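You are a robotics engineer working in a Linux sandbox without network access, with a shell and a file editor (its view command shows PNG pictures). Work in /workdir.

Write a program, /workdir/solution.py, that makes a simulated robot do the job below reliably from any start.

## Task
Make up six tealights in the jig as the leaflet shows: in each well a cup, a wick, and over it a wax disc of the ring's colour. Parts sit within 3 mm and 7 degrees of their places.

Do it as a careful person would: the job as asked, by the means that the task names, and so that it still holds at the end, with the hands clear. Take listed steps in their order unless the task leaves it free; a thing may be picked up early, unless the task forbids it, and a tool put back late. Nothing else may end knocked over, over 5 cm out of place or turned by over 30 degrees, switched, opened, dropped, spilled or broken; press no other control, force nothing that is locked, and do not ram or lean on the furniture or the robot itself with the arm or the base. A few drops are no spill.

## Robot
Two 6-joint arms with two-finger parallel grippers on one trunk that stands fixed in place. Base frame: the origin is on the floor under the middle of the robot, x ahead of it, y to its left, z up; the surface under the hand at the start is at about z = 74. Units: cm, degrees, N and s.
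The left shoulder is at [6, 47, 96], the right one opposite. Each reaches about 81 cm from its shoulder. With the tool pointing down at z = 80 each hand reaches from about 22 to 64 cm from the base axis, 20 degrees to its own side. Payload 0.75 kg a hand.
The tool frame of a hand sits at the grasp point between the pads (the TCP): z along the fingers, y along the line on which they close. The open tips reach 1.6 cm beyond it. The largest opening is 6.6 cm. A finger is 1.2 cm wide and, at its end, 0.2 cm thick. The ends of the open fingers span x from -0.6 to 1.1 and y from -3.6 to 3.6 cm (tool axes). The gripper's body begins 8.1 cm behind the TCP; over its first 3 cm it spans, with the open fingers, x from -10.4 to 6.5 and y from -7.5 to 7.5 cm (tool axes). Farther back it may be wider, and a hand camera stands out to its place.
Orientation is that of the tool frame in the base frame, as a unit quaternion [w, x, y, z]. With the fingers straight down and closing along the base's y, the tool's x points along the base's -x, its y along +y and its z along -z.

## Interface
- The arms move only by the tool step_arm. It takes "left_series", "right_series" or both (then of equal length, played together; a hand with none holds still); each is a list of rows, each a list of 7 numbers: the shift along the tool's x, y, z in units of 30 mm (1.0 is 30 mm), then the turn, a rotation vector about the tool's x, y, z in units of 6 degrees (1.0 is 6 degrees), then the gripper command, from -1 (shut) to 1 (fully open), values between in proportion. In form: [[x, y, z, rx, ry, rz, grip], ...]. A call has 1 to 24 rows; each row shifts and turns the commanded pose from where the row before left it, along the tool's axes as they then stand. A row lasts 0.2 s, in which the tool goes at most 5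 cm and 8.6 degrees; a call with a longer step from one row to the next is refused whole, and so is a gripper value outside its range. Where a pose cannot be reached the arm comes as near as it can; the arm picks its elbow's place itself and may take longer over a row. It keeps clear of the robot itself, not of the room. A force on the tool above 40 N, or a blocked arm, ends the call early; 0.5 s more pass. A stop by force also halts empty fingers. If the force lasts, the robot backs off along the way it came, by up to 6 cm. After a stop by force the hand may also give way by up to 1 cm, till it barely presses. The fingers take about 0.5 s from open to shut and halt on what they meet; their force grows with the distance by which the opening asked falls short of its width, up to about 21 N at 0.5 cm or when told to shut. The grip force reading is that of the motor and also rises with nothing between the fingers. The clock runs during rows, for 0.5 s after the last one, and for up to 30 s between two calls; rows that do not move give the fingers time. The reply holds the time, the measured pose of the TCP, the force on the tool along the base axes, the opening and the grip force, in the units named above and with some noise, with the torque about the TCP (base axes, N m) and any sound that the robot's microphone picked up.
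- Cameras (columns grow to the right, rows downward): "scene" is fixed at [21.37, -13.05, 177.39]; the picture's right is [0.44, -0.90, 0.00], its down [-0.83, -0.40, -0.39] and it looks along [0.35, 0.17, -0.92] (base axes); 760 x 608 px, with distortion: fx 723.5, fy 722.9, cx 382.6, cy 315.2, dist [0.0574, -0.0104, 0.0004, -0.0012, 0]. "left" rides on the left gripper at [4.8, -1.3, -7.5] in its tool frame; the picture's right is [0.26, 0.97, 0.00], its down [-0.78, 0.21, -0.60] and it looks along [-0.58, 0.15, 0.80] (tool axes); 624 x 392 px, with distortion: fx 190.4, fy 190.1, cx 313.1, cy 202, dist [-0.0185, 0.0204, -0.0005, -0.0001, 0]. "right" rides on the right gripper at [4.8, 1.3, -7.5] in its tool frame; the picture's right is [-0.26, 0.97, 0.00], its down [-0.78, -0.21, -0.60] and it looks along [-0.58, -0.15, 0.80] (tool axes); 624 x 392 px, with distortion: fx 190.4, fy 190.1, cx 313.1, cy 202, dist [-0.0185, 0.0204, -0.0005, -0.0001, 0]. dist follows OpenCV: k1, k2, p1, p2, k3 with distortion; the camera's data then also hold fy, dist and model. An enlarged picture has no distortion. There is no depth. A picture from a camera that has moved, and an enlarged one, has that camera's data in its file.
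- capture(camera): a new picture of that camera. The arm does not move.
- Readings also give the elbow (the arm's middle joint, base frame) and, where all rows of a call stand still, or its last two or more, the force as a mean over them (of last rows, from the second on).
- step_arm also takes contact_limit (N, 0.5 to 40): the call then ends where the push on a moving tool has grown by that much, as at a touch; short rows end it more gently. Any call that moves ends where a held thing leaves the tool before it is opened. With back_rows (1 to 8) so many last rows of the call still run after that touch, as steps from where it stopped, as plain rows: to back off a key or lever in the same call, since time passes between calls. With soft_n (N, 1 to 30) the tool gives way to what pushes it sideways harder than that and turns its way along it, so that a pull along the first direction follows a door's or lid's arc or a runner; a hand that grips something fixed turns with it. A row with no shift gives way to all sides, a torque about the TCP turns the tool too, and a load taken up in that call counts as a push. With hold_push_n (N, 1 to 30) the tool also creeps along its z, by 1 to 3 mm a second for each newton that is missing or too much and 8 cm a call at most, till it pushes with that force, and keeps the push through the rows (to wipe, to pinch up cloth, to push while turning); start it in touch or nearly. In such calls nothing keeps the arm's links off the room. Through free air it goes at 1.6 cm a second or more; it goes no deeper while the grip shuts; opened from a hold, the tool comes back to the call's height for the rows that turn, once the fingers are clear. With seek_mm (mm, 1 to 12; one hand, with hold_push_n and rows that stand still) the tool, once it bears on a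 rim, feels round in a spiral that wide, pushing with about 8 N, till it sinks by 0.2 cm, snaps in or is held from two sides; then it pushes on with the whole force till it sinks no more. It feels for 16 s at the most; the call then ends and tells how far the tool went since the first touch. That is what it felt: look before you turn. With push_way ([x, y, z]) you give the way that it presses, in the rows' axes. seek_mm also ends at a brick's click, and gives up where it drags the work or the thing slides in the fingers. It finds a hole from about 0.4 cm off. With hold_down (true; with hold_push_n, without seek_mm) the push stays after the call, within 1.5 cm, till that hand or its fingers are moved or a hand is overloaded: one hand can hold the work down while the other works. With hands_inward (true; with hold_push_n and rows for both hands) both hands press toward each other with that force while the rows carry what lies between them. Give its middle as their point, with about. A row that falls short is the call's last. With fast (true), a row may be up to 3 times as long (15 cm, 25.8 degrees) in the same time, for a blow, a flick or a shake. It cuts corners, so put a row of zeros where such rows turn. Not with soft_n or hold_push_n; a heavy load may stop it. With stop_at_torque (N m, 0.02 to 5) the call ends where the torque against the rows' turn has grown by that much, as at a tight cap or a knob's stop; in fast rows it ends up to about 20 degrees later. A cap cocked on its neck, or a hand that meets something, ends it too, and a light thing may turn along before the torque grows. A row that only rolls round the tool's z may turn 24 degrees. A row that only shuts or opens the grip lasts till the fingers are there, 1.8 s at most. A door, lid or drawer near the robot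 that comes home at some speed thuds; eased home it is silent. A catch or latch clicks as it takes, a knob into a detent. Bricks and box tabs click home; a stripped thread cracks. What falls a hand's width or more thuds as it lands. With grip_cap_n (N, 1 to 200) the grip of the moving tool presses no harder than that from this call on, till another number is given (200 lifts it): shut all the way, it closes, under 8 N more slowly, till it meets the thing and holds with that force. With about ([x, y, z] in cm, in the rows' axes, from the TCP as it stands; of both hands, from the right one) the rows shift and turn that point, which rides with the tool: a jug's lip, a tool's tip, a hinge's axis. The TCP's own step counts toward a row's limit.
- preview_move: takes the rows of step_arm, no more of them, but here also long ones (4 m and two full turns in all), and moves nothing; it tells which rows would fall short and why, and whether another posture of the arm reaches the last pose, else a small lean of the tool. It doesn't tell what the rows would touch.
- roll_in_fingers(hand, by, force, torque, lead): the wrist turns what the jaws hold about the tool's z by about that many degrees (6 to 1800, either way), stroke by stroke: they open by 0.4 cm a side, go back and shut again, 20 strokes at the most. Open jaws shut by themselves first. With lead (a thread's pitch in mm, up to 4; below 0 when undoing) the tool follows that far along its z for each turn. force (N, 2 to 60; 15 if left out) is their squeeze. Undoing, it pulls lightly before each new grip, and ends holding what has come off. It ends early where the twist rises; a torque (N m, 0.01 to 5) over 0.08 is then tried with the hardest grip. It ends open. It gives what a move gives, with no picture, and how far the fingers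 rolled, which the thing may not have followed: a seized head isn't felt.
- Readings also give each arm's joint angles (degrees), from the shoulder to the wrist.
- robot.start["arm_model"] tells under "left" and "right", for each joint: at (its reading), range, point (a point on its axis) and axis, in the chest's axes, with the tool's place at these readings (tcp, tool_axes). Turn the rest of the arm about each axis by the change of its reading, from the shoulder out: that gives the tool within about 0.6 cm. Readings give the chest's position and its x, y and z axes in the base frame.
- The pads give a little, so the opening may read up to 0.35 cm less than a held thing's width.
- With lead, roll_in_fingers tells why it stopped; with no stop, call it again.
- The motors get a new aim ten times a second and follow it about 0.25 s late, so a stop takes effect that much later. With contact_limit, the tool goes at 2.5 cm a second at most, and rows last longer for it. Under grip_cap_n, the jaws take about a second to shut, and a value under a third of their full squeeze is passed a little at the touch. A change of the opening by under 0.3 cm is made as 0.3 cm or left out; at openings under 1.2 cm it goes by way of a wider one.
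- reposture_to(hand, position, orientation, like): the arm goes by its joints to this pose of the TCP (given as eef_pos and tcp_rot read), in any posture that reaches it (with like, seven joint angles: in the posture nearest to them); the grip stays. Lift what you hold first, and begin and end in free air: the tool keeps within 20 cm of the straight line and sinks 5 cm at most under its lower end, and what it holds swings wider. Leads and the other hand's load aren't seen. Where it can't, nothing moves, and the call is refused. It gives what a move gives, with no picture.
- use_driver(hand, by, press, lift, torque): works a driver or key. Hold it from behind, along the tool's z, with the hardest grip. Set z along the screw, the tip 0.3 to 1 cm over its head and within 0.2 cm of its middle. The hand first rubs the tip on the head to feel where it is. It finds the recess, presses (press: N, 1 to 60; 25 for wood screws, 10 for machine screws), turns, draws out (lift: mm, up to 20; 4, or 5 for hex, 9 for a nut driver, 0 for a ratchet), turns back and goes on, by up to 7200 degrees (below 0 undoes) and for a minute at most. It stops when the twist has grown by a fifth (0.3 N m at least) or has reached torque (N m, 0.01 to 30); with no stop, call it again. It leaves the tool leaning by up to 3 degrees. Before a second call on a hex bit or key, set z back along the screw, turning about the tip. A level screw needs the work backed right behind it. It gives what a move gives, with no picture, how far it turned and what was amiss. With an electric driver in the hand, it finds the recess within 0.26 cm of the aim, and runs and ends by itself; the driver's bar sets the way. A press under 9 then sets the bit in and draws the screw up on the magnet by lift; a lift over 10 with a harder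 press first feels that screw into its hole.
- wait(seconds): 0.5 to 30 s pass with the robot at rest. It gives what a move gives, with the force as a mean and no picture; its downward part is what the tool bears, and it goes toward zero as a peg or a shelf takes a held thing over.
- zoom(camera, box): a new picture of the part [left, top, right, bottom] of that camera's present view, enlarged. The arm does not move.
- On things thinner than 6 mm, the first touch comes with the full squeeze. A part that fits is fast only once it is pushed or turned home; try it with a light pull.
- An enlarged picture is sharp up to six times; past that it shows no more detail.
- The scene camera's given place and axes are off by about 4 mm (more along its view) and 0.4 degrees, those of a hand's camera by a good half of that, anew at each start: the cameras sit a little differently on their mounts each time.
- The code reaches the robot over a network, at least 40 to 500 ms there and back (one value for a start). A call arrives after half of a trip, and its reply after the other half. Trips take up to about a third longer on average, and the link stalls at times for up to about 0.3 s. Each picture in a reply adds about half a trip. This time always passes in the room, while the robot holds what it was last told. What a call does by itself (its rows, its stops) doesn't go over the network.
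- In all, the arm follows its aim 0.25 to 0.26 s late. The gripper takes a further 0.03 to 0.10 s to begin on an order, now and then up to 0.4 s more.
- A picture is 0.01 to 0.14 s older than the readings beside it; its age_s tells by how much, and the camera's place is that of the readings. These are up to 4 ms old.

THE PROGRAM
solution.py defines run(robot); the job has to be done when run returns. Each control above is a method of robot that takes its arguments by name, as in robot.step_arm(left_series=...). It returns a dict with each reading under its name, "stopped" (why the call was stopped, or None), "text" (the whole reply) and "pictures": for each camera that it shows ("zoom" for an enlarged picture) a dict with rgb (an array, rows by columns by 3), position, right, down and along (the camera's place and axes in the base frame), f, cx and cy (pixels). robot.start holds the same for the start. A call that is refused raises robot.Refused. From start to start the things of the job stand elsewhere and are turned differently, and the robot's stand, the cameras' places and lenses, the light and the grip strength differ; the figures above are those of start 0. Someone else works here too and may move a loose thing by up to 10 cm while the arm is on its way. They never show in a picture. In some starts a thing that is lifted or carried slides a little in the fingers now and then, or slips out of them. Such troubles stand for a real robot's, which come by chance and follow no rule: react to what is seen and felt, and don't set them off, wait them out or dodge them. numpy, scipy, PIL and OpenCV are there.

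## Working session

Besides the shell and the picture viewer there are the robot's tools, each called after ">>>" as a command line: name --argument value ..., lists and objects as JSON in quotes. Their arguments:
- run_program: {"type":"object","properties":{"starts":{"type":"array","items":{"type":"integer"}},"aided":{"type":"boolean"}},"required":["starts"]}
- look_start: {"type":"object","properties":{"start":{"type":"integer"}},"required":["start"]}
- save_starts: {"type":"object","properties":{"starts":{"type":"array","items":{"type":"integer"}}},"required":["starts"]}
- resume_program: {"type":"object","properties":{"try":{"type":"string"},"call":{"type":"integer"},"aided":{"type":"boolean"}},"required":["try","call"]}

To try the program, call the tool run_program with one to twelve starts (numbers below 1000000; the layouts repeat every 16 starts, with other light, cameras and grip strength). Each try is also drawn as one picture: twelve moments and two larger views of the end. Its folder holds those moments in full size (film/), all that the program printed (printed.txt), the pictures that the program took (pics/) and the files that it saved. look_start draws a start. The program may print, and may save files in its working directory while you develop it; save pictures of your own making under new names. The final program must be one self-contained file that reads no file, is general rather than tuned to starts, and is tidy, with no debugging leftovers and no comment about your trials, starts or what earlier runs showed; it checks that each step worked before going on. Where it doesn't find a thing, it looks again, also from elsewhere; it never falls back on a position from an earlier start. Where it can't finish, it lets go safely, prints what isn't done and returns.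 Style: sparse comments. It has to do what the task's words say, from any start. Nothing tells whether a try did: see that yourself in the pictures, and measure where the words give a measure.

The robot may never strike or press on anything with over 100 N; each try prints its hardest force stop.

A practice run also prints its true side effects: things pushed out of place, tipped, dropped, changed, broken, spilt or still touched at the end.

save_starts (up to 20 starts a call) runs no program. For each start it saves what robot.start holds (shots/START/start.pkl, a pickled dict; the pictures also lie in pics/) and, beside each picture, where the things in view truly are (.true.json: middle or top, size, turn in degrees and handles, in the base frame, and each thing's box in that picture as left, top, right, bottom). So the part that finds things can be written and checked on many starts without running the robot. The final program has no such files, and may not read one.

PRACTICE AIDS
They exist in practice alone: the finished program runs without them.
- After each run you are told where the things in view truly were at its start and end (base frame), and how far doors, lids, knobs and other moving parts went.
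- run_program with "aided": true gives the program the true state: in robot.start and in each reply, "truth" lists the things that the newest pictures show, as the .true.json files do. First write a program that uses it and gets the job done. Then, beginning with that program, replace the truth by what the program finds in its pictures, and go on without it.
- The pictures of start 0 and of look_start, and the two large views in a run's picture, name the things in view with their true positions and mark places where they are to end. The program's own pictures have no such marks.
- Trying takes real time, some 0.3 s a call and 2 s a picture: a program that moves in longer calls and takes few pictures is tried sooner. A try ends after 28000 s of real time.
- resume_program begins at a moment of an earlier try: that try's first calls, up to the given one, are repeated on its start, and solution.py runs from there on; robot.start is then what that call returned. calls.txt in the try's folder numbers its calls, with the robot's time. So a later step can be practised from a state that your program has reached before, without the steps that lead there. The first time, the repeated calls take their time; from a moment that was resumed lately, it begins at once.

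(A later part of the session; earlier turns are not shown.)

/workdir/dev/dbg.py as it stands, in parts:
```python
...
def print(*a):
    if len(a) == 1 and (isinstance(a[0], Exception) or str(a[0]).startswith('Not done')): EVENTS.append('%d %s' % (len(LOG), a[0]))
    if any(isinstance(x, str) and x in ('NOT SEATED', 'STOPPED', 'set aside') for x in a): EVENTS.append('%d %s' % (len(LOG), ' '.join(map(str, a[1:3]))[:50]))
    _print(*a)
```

```bash
cd /workdir && cat dev/p7_do.py dev/dbg.py dev/e14.py dev/e15.py
```

```text
class Job(Bench):
    """The handling."""
    HOVER = TABLE + 7.2
    WORK = np.array([33.0, 0.0, Jig.TOP])  # where both arms reach all wells from above

    def __init__(self, robot):
        super().__init__(robot)
        self.troubles = Lost, Stopped, robot.Refused
        self.home = self.held = None

    def shove(self, arm, goal, tolerance, twist):
        """Slide the jig with a fingertip till it is at the goal (place, yaw) within the tolerances."""
        def remaining(offset, turned):
            return np.maximum(abs(offset) - tolerance / 2, 0) / 3.5 + np.maximum(deg(abs(turned)) - twist / 2, 0) / 12

        self.use(arm)
        goal = complex(*goal[0][:2]), goal[1]
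        for _ in range(18):
            if abs(complex(*self.jig.p[:2]) - goal[0]) < tolerance and deg(abs(wrap(self.jig.yaw - goal[1]))) < twist:
                return
            gaps = self.table.gaps(self.table.heights(self.loose, with_jig=False))
            point, way, length, hooked = next_stroke(self.table, gaps, arm.chain.shoulder, goal, remaining, self.lacking(CUP))
            self.stroke(arm, point, way, length, hooked)
            self.jig.p = self.jig.p + 0.7 * length * way
            self.follow_jig(arm)
        raise Lost('the jig does not slide into place')

    def stroke(self, arm, point, way, length, hooked):
        """One push or pull. A pull makes the soft arm rise, so it bears down as the load comes on."""
        R = leans(arm, point)
        tips = np.vstack([TIP, TIP * [1, -1, 1]]) @ np.swapaxes(R, 1, 2)
        offset = -tips.mean(1) * [1, 1, 0] - (tips[..., 2].min(1) + (0.55 if hooked else 0.9))[:, None] * UP
        lead = ((tips + offset[:, None]) @ way).max(1)[:, None] * way
        start, end = point + offset - (2 * way if hooked else lead + 0.6 * way), point + offset - lead + length * way
        self.table.beware(self.table.heights(self.loose + self.placed, with_jig=False))
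        cost = sum(strain(arm, p, R) + 40 * np.maximum(-self.table.room(p, R, [0]), 0) for p in (start, end + 1.5 * way))
        k = np.argmin(cost + (np.maximum((0 if hooked else 0.3) - R[..., 2] @ way, 0) / 0.2) ** 2)
        start, end, R, arm.opening = start[k], end[k], R[k], 0.0
        arm.travel(start + 4 * UP, R, 82)
        arm.move(start, R, 1.2, learn=False)
        against = max(way @ unit((arm.chain.shoulder - point) * [1, 1, 0]), 0)
        press = (2.5 * against + 0.3 * hooked) * UP
        try:
            aim = end + (0.8 + 2 * against) * way - press
            arm.move([start + way, start + (1 + 2 * against) * way - press, aim], R, 0.6, learn=False)
            short = (end - arm.pose()[0]) @ way
            if short > 0.4:
                arm.move(aim + min(short, 1.5) * way, R, 0.6, learn=False)
        except Stopped:
            pass
        back = arm.pose()[0] - 0.5 * way
        arm.move([back, back + 4.5 * UP], R, learn=False)

    def follow_jig(self, arm):
        arm.opening, back = 6.6, unit((arm.chain.shoulder - self.jig.p) * [1, 1, 0])
        arm.travel(*self.lookout(arm, self.jig.p + 10 * UP + 3 * back), 82)
        sight = self.sight_jig(arm, 5, 35)
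        if sight:
            self.jig.place(*sight[:2])
        else:
            self.find_jig()
            self.use(arm)

    def over(self, p):
        return np.r_[p[:2], max(p[2] + 2.5, self.HOVER)]

    def look_aside(self, arm, p, R, side, centre, half):
        """A view of what is at the centre from beside the pose."""
        p = p + side * unit(R[:, 1] * [1, 1, 0]) - R[:, 0] * [1, 1, 0]
        arm.travel(arm.within_reach(p, R), R, self.height_for(arm, p))
        return arm.look(cube(centre, half))

    def height_for(self, arm, p):
        return self.HOVER + (3 if norm(arm.pose()[0] - p) > 10 else 0)

    def choose_grasp(self, arm, part, well, like):
        """The best tool pose on the part, by preference one that can also seat it."""
        shape, seat = part.shape, self.seat(part.shape, well)
        self.beware(well)
        onward = grasps(arm, self.table, replace(seat, p=seat.p + (shape.drop - 0.05) * UP), 0)[2].min(0)
        self.beware(shift=np.clip(self.table.hover(part), -0.3, 0.3))
        for slack in (0.1, 0.4):
            p, R, cost = grasps(arm, self.table, part, slack)
            cost += holds(shape)[2] + np.minimum(onward, 7) + unlike(R, like)
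            if np.isfinite(cost.min()):
                best = np.unravel_index(cost.argmin(), cost.shape)
                return p[best], R[best]
        self.doubted.append(part.middle)
        raise Lost(f'no room to grip the {shape.name}')

    def pick(self, arm, part, well):
        """Take the part up, unless a close look shows that it sits in a well already."""
        self.use(arm)
        arm.opening, (p, R), like = 5.0, self.lookout(arm, self.over(part.middle) + 2 * UP), None
        if self.well_under(part) is not None:
            part = self.examine(arm, part, p, R)
            if part is None:
                return
        views = [self.look_aside(arm, p, R, 4.5 * arm.outward, part.middle, 3.5)]
        for attempt in range(4):
            part = self.identify(part, views)
            p, R = self.choose_grasp(arm, part, well, like)
            if attempt == 3 or attempt and unlike(R, like) < 0.3 and norm(arm.pose()[0] - self.over(p)) < 1.5:
                break
            arm.travel(self.over(p), R, self.HOVER)
            views, like = [views[0], arm.look(cube(part.middle, 2.5))], R
        arm.fingers(part.shape.openings[0])
        way = unit(UP - R[2, 1] * R[:, 1])
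        arm.move([p + 1.8 * way, p + 0.4 * way], R, 1.2)
        arm.settle(p, 0.1, 0.06, 5)
        self.held = centred(replace(part, in_cup=False).relative(*arm.pose()))
        arm.fingers(0, part.shape.squeeze)
        arm.move([p + way, self.over(p)], R, 1.2)
        self.inspect(arm)

    def inspect(self, arm):
        """Look where the part is in the fingers."""
        part = self.held.carried(*arm.pose())
        view = arm.look(cube(part.middle, 2))
        p, R, quality = align(part.outline, part.p, part.R, [view], (0.3, 0.18, 0.1, 0.06), [100] * 3 + [2000] * 3)
        part = replace(part, p=p, R=R, score=quality)
        if max(quality, agreement(part, [view])) < 0.4 or abs(arm.width - part.shape.openings[1]) > 0.6:
            raise Lost(f'the {part.shape.name} is not in the fingers as it was')
        self.held = part.relative(*arm.pose())

    def choose_delivery(self, arm, held, goal, drop, like=None, tilt=0):
        """Tool poses that bring the held part to the goal, or as near over it as the hand has room, and their costs."""
        p, R = deliveries(held, goal, tilt)
        if tilt:
            p = p + (goal.p[2] - held.carried(p[0], R[0]).surface()[:, 2].min()) * UP
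        lift = np.maximum(-self.table.room(p, R, held.shape.openings), 0)
        return p + lift[:, None] * UP, R, np.where(lift < drop, strain(arm, p, R) + 4 * lift + unlike(R, like), np.inf)

    def release(self, arm, R):
        """Let go, and look where the part has come to rest."""
        part, p, self.held = self.held.carried(*arm.pose()), arm.pose()[0], None
        self.latest = part.p
        arm.fingers(part.shape.openings[0])
        arm.move([p + UP, self.over(p)], R, 1.2)
        part = self.examine(arm, self.table.rest(part, part.middle + UP), self.over(p), R)
        if part:
            self.loose.append(part)

    def examine(self, arm, part, p, R, patient=True):
        """Look at a part from both sides; gives it as it lies, or nothing if it is now counted as placed."""
        arm.opening, well = 5.5, self.well_under(part)
        views = [self.look_aside(arm, p, R, side, part.middle, 2.6) for side in (4, -4)]
        if self.claim(part, views):
            return None
        part = self.identify(part, views)
        if patient and part.shape is DISC and well is not None and WICK in self.stacks[well]:
            offset = part.middle - self.seat(DISC, well).middle
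            if norm(offset[:2]) < 0.45 and offset[2] < 1.4 and part.tilt < 20:
                self.tamp(arm, well)
                return self.examine(arm, part, p, R, False)
        return part

    def tamp(self, arm, well):
        """Press a disc home with a fingertip on each side of its wick."""
        p, R = self.lookout(arm, self.seat(DISC, well).p + (DISC.height + 1.6) * UP)
        p = p + 1.6 * (-UP - R[:, 2])
        arm.opening = 1.6
        arm.travel(self.over(p), R, self.HOVER)
        arm.settle(self.over(p), 0.1, 0.3)
        arm.move([p + UP, p - 0.5 * UP], R, 0.6, learn=False)
        arm.move(self.over(p), R, 1.2, learn=False)

    def set_aside(self, arm):
        """Stand the part on a free spot within easy reach, or else lay it there so that the next grip can."""
        held, gaps, points = self.held, self.table.gaps(self.table.heights(self.loose)), self.table.points
        reach = norm(points[..., :2] - arm.chain.shoulder[:2], axis=-1)
        merit = np.minimum(gaps, 9) - 0.5 * abs(reach - 42) - 0.3 * abs(norm(points - self.jig.p, axis=-1) - 25)
        spot = Part(held.shape, np.r_[points.reshape(-1, 3)[merit.argmax(), :2], TABLE + 0.1], np.eye(3))
        self.beware()
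        for tilt in (0, 8, 16, 24, 32, 45, 60, 75, 90, 100):
            p, R, cost = self.choose_delivery(arm, held, spot, 0.15, tilt=tilt)
            if tilt > 40 and held.shape is WICK:
                for k in np.flatnonzero(np.isfinite(cost))[::2]:
                    lying = Part(WICK, spot.p + 0.65 * UP, upright(unit(R[k] @ held.axis * [1, 1, 0]) * 0.98 - 0.19 * UP))
                    cost[k] += min((grasps(arm, self.table, lying, 0.1)[2] + holds(WICK)[2]).min(), 50) - 100
            if np.isfinite(cost.min()):
                break
        else:
            raise Lost(f'no way to set the {held.shape.name} down')
        p, R = p[cost.argmin()], R[cost.argmin()]
        arm.travel(self.over(p), R)
        arm.move(p + 0.4 * UP, R, 1.2)
        arm.settle(p, 0.3, 0.08, 4)
        self.release(arm, R)

    def check_jig(self, arm, well):
        """Look at the jig past the held part."""
        part = self.held.carried(*arm.pose())
        view = arm.look(cube(self.jig.wells[well], np.array([6, 6, 0])))
        p, R, quality = self.fit_jig(view, self.jig.p, self.jig.R, [part], stiffness=(1, 1, 1, 1e7, 1e7, 3e4))
        if quality < 0.25:
            raise Lost('the jig has been moved')
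        self.jig.place(p, R)

    def wick_tip(self, well, views):
        views = [view.without(self.held.carried(*view.tool).surface(), 0.1) for view in views]
        wick = self.stacks[well].pop(WICK).carried(self.jig.p, self.jig.R)
        if not self.claim(wick, views):
            self.loose.append(wick)
            raise Lost('the wick no longer stands in its place')
        wick = self.stacks[well][WICK].carried(self.jig.p, self.jig.R)
        return wick.p + WICK.height * wick.axis

    def insert(self, arm, well):
        """Seat the held part in the well or, where this grip does not allow it, set it down for another."""
        shape, R = self.held.shape, None
        for stage in range(2):
            self.beware(well)
            seat = self.seat(shape, well)
            p, R, cost = self.choose_delivery(arm, self.held, seat, shape.drop + 0.1 * stage, R)
            if np.isinf(cost.min()):
                return self.set_aside(arm)
            p, R = p[cost.argmin()], R[cost.argmin()]
            if stage:
                break
            above = p + (self.HOVER + 0.2 - self.held.carried(p, R).p[2] - 1.4 * (shape is not DISC)) * UP
            if shape is DISC:
                views = [self.look_aside(arm, above, R, side, seat.p + 1.5 * UP, 2) for side in (4, -4)]
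            arm.travel(above, R, self.height_for(arm, above))
            self.check_jig(arm, well)
            self.inspect(arm)
        end = self.held.carried(p, R).p
        if shape is CUP:
            stations = [(seat.p + (Jig.DEPTH + 0.25) * UP, 0.06, 0.15), (end + 0.03 * UP, 0.12, 0.1)]
        elif shape is WICK:
            stations = [(seat.p + 1.8 * UP, 0.3, 0.5), (np.r_[end[:2], max(end[2], seat.p[2] + 0.2)], 0.04, 0.08)]
        else:
            tip = self.wick_tip(well, views)
            stations = [(tip + 0.2 * UP, 0.04, 0.1), (tip - 0.6 * UP, 0.3, 0.5),
                        (seat.p + (CUP.height - shape.seat + 0.2) * UP, 0.06, 0.12), (end, 0.12, 0.08)]
        for point, sideways, upward in stations:
            R = arm.pose()[1]
            arm.move(point - R @ self.held.p, R, 0.8)
            arm.settle(point, sideways, upward, point=self.held.p)
            self.peek(arm)
        self.release(arm, R)

    def peek(self, arm):
        pass

    def transfer(self, shape):
        """Take the nearest part of this kind one step nearer to its well."""
        def effort(task):
            shoulder = self.nearest_arm(task[0].p).chain.shoulder
            return norm(task[0].p - shoulder) + 0.1 * norm(self.jig.wells[task[1]] - shoulder)

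        if not self.wanted(shape):
            self.search(shape)
        part, well = min(self.wanted(shape), key=effort)
        arm, self.latest = self.nearest_arm(part.p), part.p
        self.loose.remove(part)
        self.pick(arm, part, well)
        if self.held:
            self.insert(arm, well)

    def get_clear(self):
        """After a mishap, lift the hand and set down what it may still hold."""
        arm = self.busy
        if arm:
            p, R = arm.pose()
            self.latest = p
            arm.move(self.over(p), R, 1.2, learn=False)
            arm.sync()
            if self.held and abs(arm.width - self.held.shape.openings[1]) < 2:
                self.set_aside(arm)
            self.held = None

    def persist(self, step, done, patience):
        """Repeat a step till the work is done, taking stock anew after each mishap."""
        shaken, best, idle = False, 0, 0
        while not done() and idle < patience:
            try:
                if shaken:
                    self.get_clear()
                    self.find_jig() if len(self.loose + self.placed) == 18 else self.survey()
                shaken = False
                step()
            except self.troubles as trouble:
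                print(trouble)
                shaken = True
            best, idle = max(best, len(self.placed)), 0 if len(self.placed) > best else idle + 1
        return done()

    def begin(self):
        for arm in self.arms:
            arm.sync()
            arm.come_round()
            arm.park()
        self.survey()
        self.home, self.latest = (self.jig.p, self.jig.yaw), self.jig.p

    def advance(self):
        if norm(self.jig.p - self.WORK) > 4:
            arm = self.nearest_arm(self.jig.p)
            if not arm.sightings:
                self.calibrate(arm, 4)
            self.shove(arm, (self.WORK, self.home[1]), 2.6, 20)
        for arm in self.arms:
            if len(arm.sightings) < 7:
                self.find_jig()
                self.calibrate(arm, 10)
        self.transfer(next(shape for shape in SHAPES if self.lacking(shape)))

    def jig_is_home(self):
        return norm(self.jig.p - self.home[0]) < 2.5 and deg(abs(wrap(self.jig.yaw - self.home[1]))) < 14

    def put_jig_back(self):
        self.shove(self.nearest_arm(self.home[0]), self.home, 1.5, 8)
        self.audit()

    def do(self):
        if not self.persist(self.begin, lambda: self.home is not None, 3):
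            print('Not done: nothing is made up, as the jig was not found.')
            return
        for _ in range(2):
            finished = self.persist(self.advance, lambda: not self.lacking(DISC), 14)
            self.persist(self.get_clear, lambda: self.held is None, 3)
            self.persist(self.put_jig_back, self.jig_is_home, 4)
            if not finished or not self.lacking(DISC):
                break
        if not self.jig_is_home():
            print('Not done: the jig is not back in its place.')
        self.persist(lambda: self.use(None), lambda: self.busy is None, 3)
        for shape in SHAPES:
            if self.lacking(shape):
                print(f'Not done: {len(self.lacking(shape))} of the wells lack their {shape.name}.')


def run(robot):
    Job(robot).do()


# ---- development only
import pickle, time, json
np.set_printoptions(precision=2, suppress=True, linewidth=200)
LOG = []; SENDS = []
def pack(v):
    if isinstance(v, View): return ('view', cv2.imencode('.jpg', np.clip(v.image + .5, 0, 255).astype(np.uint8), [1, 97, cv2.IMWRITE_JPEG_SAMPLING_FACTOR, cv2.IMWRITE_JPEG_SAMPLING_FACTOR_444])[1], v.position, v.axes, v.f, v.centre, np.packbits(v.free))
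    if isinstance(v, Part): return ('part', v.shape.name, v.p, v.R, v.score, v.colour, v.in_cup)
    if isinstance(v, list): return [pack(x) for x in v]
    return v
def keep(tag, **kw):
    LOG.append((tag, {k: pack(v) for k, v in kw.items()}))
def dump():
    keep('sends', s=tuple(SENDS))
    pickle.dump(LOG, open('log.pkl', 'wb'))
def say(*a):
    print('%4d %5.0f' % (len(LOG), NOW[0]), *[('%.2f' % x if isinstance(x, (float, np.floating)) else x) for x in a])
NOW = [0, None]
def wrapm(cls, name, after):
    f = getattr(cls, name)
    def g(self, *a, **k):
        r = f(self, *a, **k); after(self, r, *a, **k); return r
    setattr(cls, name, g)
def _read(s, r, *a): NOW[0] = r.get('t', NOW[0]); NOW[1] = r
wrapm(Arm, 'read', _read)
wrapm(Arm, 'look', lambda s, v, *a: keep('look', v=v, side=s.side, tool=s.pose(), width=s.width, t=NOW[0]))
wrapm(Scene, 'look', lambda s, v, *a: keep('scene', v=v))
Part.__repr__ = lambda s: '<%s%s %s t%.0f@%.0f s%.2f>' % (s.colour[:1], s.shape.name, s.p, s.tilt, deg(np.arctan2(s.axis[1], s.axis[0])), s.score)
def truth(robot):
    return robot.capture(camera='scene').get('truth')
def trace():
    def ident(s, r, part, views, *a): say('  ident', r, 'hover %.2f' % s.table.hover(r)); keep('ident', part=r, prior=part, n=len(views))
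    wrapm(Bench, 'identify', ident)
    fi = Job.inspect
    def insp(s, arm):
        held = s.held; fi(s, arm); r = s.held
        say('  held', r.p, 'beta %.0f' % angle_between(r.axis, -UP), 'd', r.p - held.p, '%.1f deg' % angle_between(r.axis, held.axis), 's%.2f' % r.score, 'w', arm.width)
        keep('held', part=r.carried(*arm.pose()), prior=held.carried(*arm.pose()))
    Job.inspect = insp
    def cg(s, r, arm, part, *a):
        h = part.relative(*r); say('  grasp', arm.side, 'tilt %.0f beta %.0f' % (angle_between(r[1][:, 2], -UP), angle_between(h.axis, -UP)), h.p, 'q', deg(arm.solve(*r)).round(), 'room', s.table.room(r[0][None], r[1][None], part.shape.openings))
    wrapm(Job, 'choose_grasp', cg)
    def st(s, r, p, *a, point=np.zeros(3), **k):
        t, R = s.pose(); say('    settle', r, 10 * (t + R @ point - p), a)
    wrapm(Arm, 'settle', st)
    def sd(s, r, part, views):
        well = s.well_under(part)
        if well is not None and hasattr(s, 'fit'):
            say('SEATED' if r else 'NOT SEATED', well, s.fit, 'off', s.fit.middle - s.seat(part.shape, well).middle); keep('claim', part=s.fit, ok=r)
    wrapm(Job, 'claim', sd)
    def sv(s, r):
        say('survey', s.jig.p, deg(s.jig.yaw), [int(sum(p.shape is h and p.score > .5 for p in s.loose)) for h in SHAPES], [len(s.lacking(h)) for h in SHAPES])
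        keep('survey', loose=s.loose, jig=(s.jig.p, s.jig.R), colours=s.colours, white=s.white)
        if not any(t == 'table' for t, _ in LOG): keep('table', floor=s.table.floor.astype('f4'), fixed=s.table.fixed.astype('f4'), back=s.table.back)
    wrapm(Bench, 'survey', sv)
    fs = Arm.send
    def send(s, commands, **k):
        try: fs(s, commands, **k)
        except Stopped as e: say('STOPPED', e); raise
        finally: SENDS.append((len(LOG), s.side, len(commands), s.aim, s.command, s.q, s.lag(s.q), NOW[1][s.side + '_ft_force']))
    Arm.send = send
    wrapm(Job, 'tamp', lambda *a: say('set aside', 'TAMP'))
    def sa(s, r, arm): say('set aside')
    wrapm(Job, 'set_aside', sa)
    def stroked(s, r, arm, point, way, length, hooked):
        say('stroke', point, way[:2], length, hooked, 'from', s.jig.p, deg(s.jig.yaw))
    wrapm(Job, 'stroke', stroked)
    f = Bench.fit_jig
    def fj(s, view, p, R, extra=(), **k):
        r = f(s, view, p, R, extra, **k)
        if len(extra): say('  jig d', r[0] - p, '%.2f deg q%.2f' % (deg(rotvec(r[1] @ R.T)[2]), r[2]))
        return r
    Bench.fit_jig = fj
    def cal(s, r):
        q, position, axes = (np.array(c) for c in zip(*s.sightings)); p, R = s.camera(q); spin = rotvec(R @ np.swapaxes(axes, 1, 2))
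        shift = p - position + np.cross(spin, 12 * axes[..., 2])
        say('cal', s.side, len(q), deg(q[-1]).round(), 'rms mm %.2f deg %.2f' % (10 * shift.std(), deg(spin.std())))
    wrapm(Arm, 'calibrate', cal)

def summary(job):
    print(' ' * 2000)
    print('t %.0f' % NOW[0], 'placed', len(job.placed), 'events:', '; '.join(EVENTS)[:800])
EVENTS = []
_print = print
def print(*a):
    if len(a) == 1 and (isinstance(a[0], Exception) or str(a[0]).startswith('Not done')): EVENTS.append('%d %s' % (len(LOG), a[0]))
    if any(isinstance(x, str) and x in ('NOT SEATED', 'STOPPED', 'set aside') for x in a): EVENTS.append('%d %s' % (len(LOG), ' '.join(map(str, a[1:3]))[:50]))
    _print(*a)
def run(robot):
  try:
    job=Job(robot); trace()
    job.do()
    keep('end',v=job.scene.look(job.jig.bounds(1)))
    summary(job)
  finally: dump()
def run(robot):
  try:
    job=Job(robot); trace()
    def peek(s,arm):
        if s.held.shape is DISC:
            part=s.held.carried(*arm.pose()); arm.look(cube(part.middle,3)); keep('peek',part=part)
    Job.peek=peek
    job.begin()
    K=(1,2)
    Job.lacking=lambda s,shape: [w for w in K if shape not in s.stacks[w]]
    fa=Bench.adopt
    def adopt(s,found):
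        l=Job.lacking; Job.lacking=lambda s,shape: range(6); fa(s,found); Job.lacking=l
    Bench.adopt=adopt
    job.persist(job.advance, lambda: not job.lacking(DISC), 4)
    job.use(None)
    keep('end',v=job.scene.look(job.jig.bounds(1)),T=truth(robot))
    summary(job)
  finally: dump()
```

```bash
cd /workdir; cat dev/ld.py dev/ed.py dev/lg.sh; ls runs shots | head -80
```

```text
import pickle,sys,glob,time,numpy as np,cv2
sys.path.insert(0,'/workdir/dev')
from plot import *
import os
for f in sorted(glob.glob('/workdir/dev/p[0-9]_*.py')): exec(compile(open(f).read(),f,'exec'))
np.set_printoptions(precision=2,suppress=True,linewidth=220)
Part.__repr__ = lambda s: '<%s%s %s t%.0f@%.0f s%.2f>' % (s.colour[:1], s.shape.name, s.p, s.tilt, deg(np.arctan2(s.axis[1], s.axis[0])), s.score)
def unpack(v):
    if isinstance(v,list): return [unpack(x) for x in v]
    if isinstance(v,tuple) and len(v) and isinstance(v[0],str):
        if v[0]=='part': return Part({'cup':CUP,'wick':WICK,'disc':DISC}[v[1]],*v[2:])
        if v[0]=='view':
            im=v[1] if v[1].ndim==3 else cv2.imdecode(v[1],1); sh=im.shape[:2]
            return View(im.astype(np.float32),*v[2:6],np.unpackbits(v[6])[:sh[0]*sh[1]].reshape(sh) if len(v)>6 else np.pad(np.ones(np.subtract(sh,6),np.uint8),3))
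    return v
class Log:
    def __init__(s,run): s.L=pickle.load(open(glob.glob(f'/workdir/runs/{run}*/log.pkl')[0],'rb'))
    def __len__(s): return len(s.L)
    def __getitem__(s,i):
        d={k:unpack(v) for k,v in s.L[i][1].items()}
        if 'tool' in d: d['v'].tool=d['tool']
        return d
    def tags(s,t): return [i for i,x in enumerate(s.L) if x[0]==t]
load=Log
def bgr(v,g=0.7): return np.ascontiguousarray((255*(np.clip(v.image,0,255)/255)**g).astype(np.uint8)[...,::-1])
def dots(im,v,P,c=(0,0,255),r=1):
    for u in v.project(np.reshape(P,(-1,3))): cv2.circle(im,(int(round(u[0]*8)),int(round(u[1]*8))),r*8,c,-1,cv2.LINE_AA,3)
    return im
def label(im,t): cv2.putText(im,str(t),(3,14),0,.45,(0,255,255)); return im
def show(L,items,path,n=4,half=2.8,scale=62,raw=False):
    """items: (look index, part index or Part or None)"""
    ims=[]
    for i,j in items:
        v=L[i]['v']; part=L[j]['part'] if isinstance(j,int) else j
        if isinstance(part,Part): pv=v.patch(part.middle,half,scale)
        else: pv=v.patch(part,half,scale)
        im=bgr(pv); im[pv.free==0]=(im[pv.free==0]*0.75).astype(np.uint8)
        if isinstance(part,Part) and not raw: dots(im,pv,part.shape.outline(part.p,part.R,pv)[0])
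        ims.append(label(im,'%d %s'%(i,'%.2f'%agreement(part,[v]) if isinstance(part,Part) else '')))
    grid(ims,n,path)
def rh_map(items,rs,hs):
    """edge strength along circles (r,h) about the part's axis; items: (view, p, R)"""
    out=np.zeros((len(hs),len(rs))); ang=np.linspace(0,2*np.pi,90,endpoint=False)
    for v,p,R in items:
        o=heading(ang)@R.T; t=heading(ang+np.pi/2)@R.T
        for a,h in enumerate(hs):
            P=p+h*R[:,2]+rs[:,None,None]*o
            n=unit(np.cross(P-v.position,t))
            c=norm(v.colour(P+0.015*n)-v.colour(P-0.015*n),axis=-1); c=c/(c+20)
            out[a]+=(c*v.shows(P)).mean(1)
    return out/len(items)
def rh_show(M,rs,hs,k=4):
    im=cv2.resize((255*(M-M.min())/np.ptp(M)).astype(np.uint8),None,fx=k,fy=k,interpolation=cv2.INTER_CUBIC); im=cv2.cvtColor(im,8)[::-1].copy()
    from scipy.ndimage import maximum_filter
    pk=np.argwhere((M==maximum_filter(M,9))&(M>M.min()+0.45*np.ptp(M)))
    for a,b in pk: cv2.putText(im,'%.2f,%.2f'%(rs[b],hs[a]),(max(0,b*k-70),max(10,im.shape[0]-a*k-6)),0,.4,(0,255,255))
    print([(round(rs[b],3),round(hs[a],2),round(M[a,b],2)) for a,b in pk])
    return im
def tile(L,i,c=None,part=None,half=2.4,scale=58,g=0.85):
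    while L.L[i][0] not in ('look','scene','end'): i+=1
    v=L[i]['v']
    if c is None: c=part.middle if part else L[i]['tool'][0]+L[i]['tool'][1]@[0.1,0,2.6]
    pv=v.patch(np.array(c,float),half,scale); im=bgr(pv,g); im[pv.free==0]=(im[pv.free==0]*0.75).astype(np.uint8)
    if part: dots(im,pv,part.outline(part.p,part.R,pv)[0])
    return label(im,'%d %s'%(i,'%.2f'%agreement(part,[v]) if part else ''))
def sub(f, a, b):
    f='/workdir/dev/'+f; s=open(f).read(); assert s.count(a)==1,(f,a,s.count(a)); open(f,'w').write(s.replace(a,b))
def cut(f, a, b, new):
    f='/workdir/dev/'+f; s=open(f).read(); i=s.index(a); j=s.index(b,i) if b else len(s); open(f,'w').write(s[:i]+new+s[j:])
#!/bin/sh
# lg.sh run from to
awk -v a=$2 -v b=$3 '{ if ($1 ~ /^[0-9]+$/) n=$1; if (n>=a && n<=b) print }' /workdir/runs/$1/printed.txt | grep -v "^  *$\|^t [0-9]" | sed 's/   */ /g' | cut -c1-150
runs:
002_start0
003_start0
003_start1
004_start0
005_start0
006_start0
007_start0
008_start11
008_start13
008_start2
008_start3
008_start7
008_start9
009_start10
009_start9
010_start11
010_start9
011_start10
012_start0
012_start21
012_start42
013_start0
014_start0
015_start35
016_start3
017_start3
018_start3
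019_start4
020_start4
021_start4
022_start0
022_start1
022_start4
023_start1
023_start4
024_start0
024_start3
024_start4
025_start4
026_start4
027_start4
028_start4
029_start4
030_start3
031_start3
032_start4

shots:
0
1
10
11
12
13
14
15
2
3
4
5
6
7
8
9
```

View /workdir/start0/pics/000_scene.png

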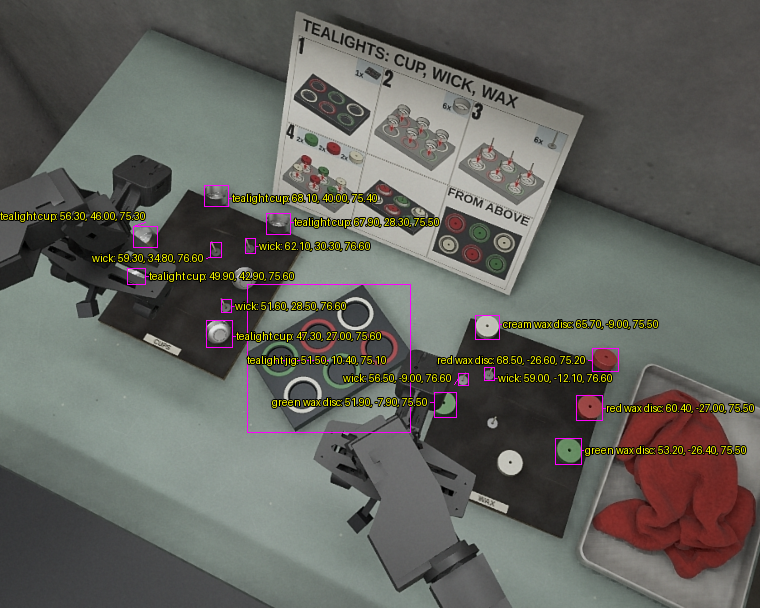

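```bash
cd /workdir && ls dev; ls shots/3 shots/3/pics; python3 -c "
import json,glob
for s in range(16):
    f=glob.glob(f'shots/{s}/**/*scene*.true.json',recursive=True)[0]
    T=json.load(open(f))
    if s==0: print(json.dumps(T)[:1500])
"; cat dev/e16.py
```

```text
dbg.py
e1.py
e10.py
e11.py
e12.py
e13.py
e14.py
e15.py
e16.py
e2.py
e3.py
e4.py
e5.py
e6.py
e7.py
e8.py
e9.py
ed.py
kin.py
ld.py
lg.sh
p1_geom.py
p2_arm.py
p3_see.py
p4_parts.py
p5_plan.py
p6_job.py
p7_do.py
plot.py
vis0.py
shots/3:
pics
start.pkl

shots/3/pics:
000_left.json
000_left.png
000_left.true.json
000_right.json
000_right.png
000_right.true.json
000_scene.json
000_scene.png
000_scene.true.json
{"time_s": 0.0, "things": [{"name": "tealight jig", "centre": [51.5, 10.4, 75.1], "size": [20.4, 13.8, 2.2], "yaw": 149.0, "tilt": 0, "foot_top_z": [74.0, 76.2], "box": [247, 284, 410, 432]}, {"name": "tealight cup", "centre": [49.9, 42.9, 75.6], "size": [3.7, 3.7, 1.5], "yaw": -16.0, "tilt": 0, "foot_top_z": [74.9, 76.4], "box": [127, 268, 145, 284]}, {"name": "wick", "centre": [51.6, 28.5, 76.6], "size": [1.5, 1.5, 3.4], "yaw": 142.0, "tilt": 0, "foot_top_z": [74.9, 78.3], "box": [221, 299, 231, 312]}, {"name": "cream wax disc", "centre": [65.7, -9.0, 75.5], "size": [3.3, 3.3, 1.2], "yaw": -43.0, "tilt": 0, "foot_top_z": [74.9, 76.1], "box": [475, 315, 499, 339]}, {"name": "tealight cup", "centre": [68.1, 40.0, 75.4], "size": [3.7, 3.7, 1.5], "yaw": 56.0, "tilt": 25, "foot_top_z": [73.7, 77.2], "box": [204, 185, 228, 206]}, {"name": "wick", "centre": [59.3, 34.8, 76.6], "size": [1.5, 1.5, 3.4], "yaw": -136.0, "tilt": 0, "foot_top_z": [74.9, 78.3], "box": [210, 242, 221, 257]}, {"name": "red wax disc", "centre": [68.5, -26.6, 75.2], "size": [3.3, 3.3, 1.2], "yaw": -125.0, "tilt": 24, "foot_top_z": [73.7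, 76.8], "box": [592, 348, 618, 371]}, {"name": "tealight cup", "centre": [47.3, 27.0, 75.6], "size": [3.7, 3.7, 1.5], "yaw": 90.0, "tilt": 0, "foot_top_z": [74.9, 76.4], "box": [206, 320, 232, 347]}, {"name": "wick", "centre": [62.1, 30.3, 76.6], "size": [1.5, 1.5, 3.4], "yaw": 153.0, "tilt": 0, "foot_top_z": [74.9, 78.3], "box": [245, 238, 255, 253]}, {"name": "green wax dis
def run(robot):
  try:
    job=Job(robot); trace()
    job.begin()
    arm=job.arms[1]
    job.calibrate(arm,10)
    spot=np.array([36,-16,TABLE])
    base=leans(arm,spot)[0]
    arm.opening=1.4
    for axis,a in ((1,0),(1,20),(1,40),(1,-20),(1,-35),(0,25),(0,-25),(1,0)):
        R=base@about(axis,rad(a))
        p=spot-1.6*R[:,2]
        arm.travel(p+3*UP,R,80)
        arm.move([p+UP,p-0.6*UP],R,0.6,learn=False)
        t,Rt=arm.pose()
        print('TOUCH',axis,a,'tip middle z %.2f'%((t+1.6*Rt[:,2])[2]-TABLE),'x z',Rt[2,0].round(2),'y z',Rt[2,1].round(2),NOW[1]['right_ft_force'])
        arm.move(p+3*UP,R,1.2,learn=False)
    DISC.squeeze=200
    part=min([p for p in job.loose if p.shape is DISC],key=lambda p:norm(p.p-arm.chain.shoulder)); job.loose.remove(part)
    job.pick(arm,part,0); print(NOW[1]['right_grasp_force'])
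    job.set_aside(arm)
    print(' '*1500)
  finally: dump()
```

```bash
cd /workdir && python3 -c "
import json,glob
for s in range(16):
    T=json.load(open(f'shots/{s}/pics/000_scene.true.json'))['things']
    o=[]
    for t in T:
        n=t['name']; k='J' if 'jig' in n else 'C' if 'cup' in n else 'W' if 'wick' in n else 'D' if 'disc' in n else '?'
        c=t['centre']; o.append(k+'%.0f,%.0f'%(c[0],c[1])+('t%d'%t['tilt'] if t['tilt']>3 else '')+('y%d'%t['yaw'] if k=='J' else ''))
    print(s,' '.join(sorted(o)))
"
```

```text
0 C47,27 C50,43 C56,46t20 C68,28t28 C68,40t25 D52,-8 D53,-26 D60,-27 D66,-9 D68,-27t24 J52,10y149 W52,28 W56,-9 W59,-12 W59,35 W62,30
1 C40,18t19 C48,41t17 C56,36 C59,41t17 C67,39 D41,-12t22 D54,-30 D55,-11t26 D67,-20 D68,-11t18 J54,3y-90 W49,22 W50,-14 W57,-23 W62,36 W68,19
2 C49,23 C50,34 C59,33 C65,26 C67,16 D41,-16t20 D48,-18 D61,-31 D62,-38 D69,-28t25 J54,-2y-90 W46,12 W50,-24 W54,28 W55,12 W59,-22
3 C42,12t20 C46,31 C56,32 C62,12t24 C67,28 D49,-21 D56,-31 D58,-20 D63,-34 D67,-17t30 J57,-4y180 W60,-29 W60,34 W66,-39 W66,37t101 W67,11t101
4 C47,22 C47,29 C48,41t21 C60,28 C64,34 D46,-17 D53,-15 D55,-23 D59,-30 D67,-32 J46,-3y-2 W49,-30 W59,34 W62,-26 W63,17 W69,38
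5 C48,17 C62,16t25 C62,32 C62,40t16 C68,30t30 D42,-11t23 D52,-21 D58,-32 D60,-13 D68,-17t25 J46,1y5 W46,34 W47,-26 W48,24 W68,41t100 W69,-24
6 C41,12t19 C47,17 C48,27 C58,36t20 C69,32t17 D49,-20 D61,-16t29 D61,-25 D69,-28t34 D69,-34t21 J59,-3y164 W47,34 W54,34 W56,20 W61,-32 W67,-24
7 C46,35 C47,26 C54,32 C61,33 C67,20t23 D47,-17 D50,-29 D54,-17 D59,-36 D68,-23 J54,-2y-90 W47,12t101 W52,12 W58,12 W59,-16 W64,-17
8 C47,22 C47,29 C47,36 C58,42t16 C67,21 D48,-24 D53,-11t25 D55,-27 D61,-31 D62,-19 J48,5y139 W53,22 W53,36 W65,33 W66,-24 W68,-30
9 C44,12t21 C54,31 C58,19 C63,35 C66,12t19 D47,-20 D47,-35 D57,-24 D57,-33 D67,-35 J50,-3y-98 W58,38t100 W60,-41t41 W60,12 W65,28 W66,-27
10 C43,12t18 C53,30 C55,18 C61,36t24 C66,16 D49,-19 D49,-38 D56,-37 D59,-27 D66,-24 J58,-7y-176 W60,24 W66,-18 W66,-33 W66,28 W68,32
11 C46,22 C58,39 C59,33 C67,22t28 C67,38 D48,-28 D52,-12 D58,-22 D60,-27 D67,-18 J47,4y-84 W45,-9t101 W54,24 W65,-8t101 W69,27 W69,32t100
12 C41,17t16 C46,20 C47,29 C48,36 C69,32t20 D46,-32 D47,-11 D61,-15 D68,-14 D68,-32t17 J49,5y9 W54,34 W55,41t101 W62,-27 W62,21 W66,-20
13 C47,28 C47,35 C48,22 C57,39t28 C67,21 D46,-22 D49,-34 D53,-12 D61,-23 D66,-27 J51,2y165 W55,-25 W55,33 W65,38 W66,34 W67,-15
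14 C49,17t24 C49,27 C56,27 C58,41t20 C61,17t25 D48,-14 D53,-31 D54,-10 D61,-32 D67,-18 J50,6y-5 W53,-25 W62,-25 W62,25 W65,32 W69,33
15 C49,40 C54,41 C67,22t20 C67,28 C67,35 D46,-7t32 D48,-25 D58,-8 D67,-10 D68,-21t34 J48,9y10 W50,26 W52,-21 W52,47t101 W59,40 W67,-15
```

```bash
cd /workdir && for r in 027 028 029; do echo == $r; grep -v "^ *$" runs/${r}_start4/printed.txt | cut -c1-160 | grep -v "settle\|cal " | tail -22; done; grep -l "out of reach" runs/*/*.txt | head
```

```text
== 027
1 4.96 4.96 1.8 3.74 1.3 3.74 1.6 None
1 4.2 4.22 2.0 3.37 9.8 3.26 2.1 None
== 028
0 294.6 [47.3, 29.1, 77.19] 4.96 0.0 None [-5.0, 0.6, -1.5]
up 297.6 [48.61, 30.49, 78.14] 1.55 0.1 None [-3.1, 1.0, 2.8]
grip 299.4 [48.65, 30.55, 78.02] 0.0 0.1 None [-4.3, 1.2, 3.0]
w 300.4 [48.66, 30.55, 78.01] 0.0 0.1 None [-4.2, 1.6, 2.6]
up 302.0 [47.92, 30.8, 79.9] 0.0 0.0 None [-1.0, 0.2, -4.4]
dn 303.5 [48.76, 30.52, 78.26] 0.0 0.0 None [1.0, 0.9, 3.5]
open 304.7 [48.69, 30.49, 78.13] 1.59 0.0 None [-1.8, 0.1, 2.1]
grip 306.0 [48.77, 30.48, 78.02] 0.0 26.2 None [3.3, -1.2, 2.6]
w 307.1 [48.77, 30.49, 78.01] 0.0 25.5 None [3.1, -0.9, 4.1]
up 308.7 [48.0, 30.74, 79.99] 0.0 25.8 None [1.4, -0.9, -4.8]
dn 310.2 [48.8, 30.45, 78.28] 0.0 25.6 None [0.7, 0.2, 2.6]
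open 311.4 [48.59, 30.54, 77.97] 1.59 0.0 None [-6.7, 2.4, 1.4]
up 312.9 [47.94, 30.75, 81.11] 1.59 0.1 None [-0.9, 0.4, -5.5]
== 029
0 294.6 [47.3, 29.1, 77.19] 4.96 0.0 None [-5.0, 0.6, -1.5]
up 297.7 [48.67, 30.47, 77.15] 1.55 0.1 None [-2.1, 0.9, 2.8]
grip 299.5 [48.66, 30.52, 77.13] 0.07 32.9 None [-6.4, 3.1, 4.5]
w 300.6 [48.65, 30.51, 77.13] 0.07 32.8 None [-5.4, 2.1, 3.3]
up 302.1 [47.95, 30.73, 78.97] 0.07 32.8 None [-0.1, -0.5, -5.2]
dn 303.6 [48.77, 30.45, 77.15] 0.07 33.1 None [-1.7, 1.2, 6.3]
open 304.8 [48.83, 30.48, 77.08] 1.59 0.1 None [1.2, -0.3, 3.1]
grip 306.1 [48.81, 30.48, 77.05] 0.11 33.4 None [-0.1, 0.5, 7.1]
w 307.2 [48.81, 30.48, 77.05] 0.11 32.8 None [-0.5, 1.2, 7.0]
up 308.7 [48.06, 30.72, 78.78] 0.07 32.5 None [2.5, -0.6, -5.5]
dn 310.3 [48.79, 30.47, 77.04] 0.11 33.6 None [-2.9, 1.3, 9.2]
open 311.5 [48.86, 30.47, 76.81] 1.59 0.1 None [1.1, 0.4, 3.2]
up 313.0 [48.0, 30.8, 79.7] 1.59 0.2 None [0.6, 0.3, -4.9]
runs/030_start3/printed.txt
```

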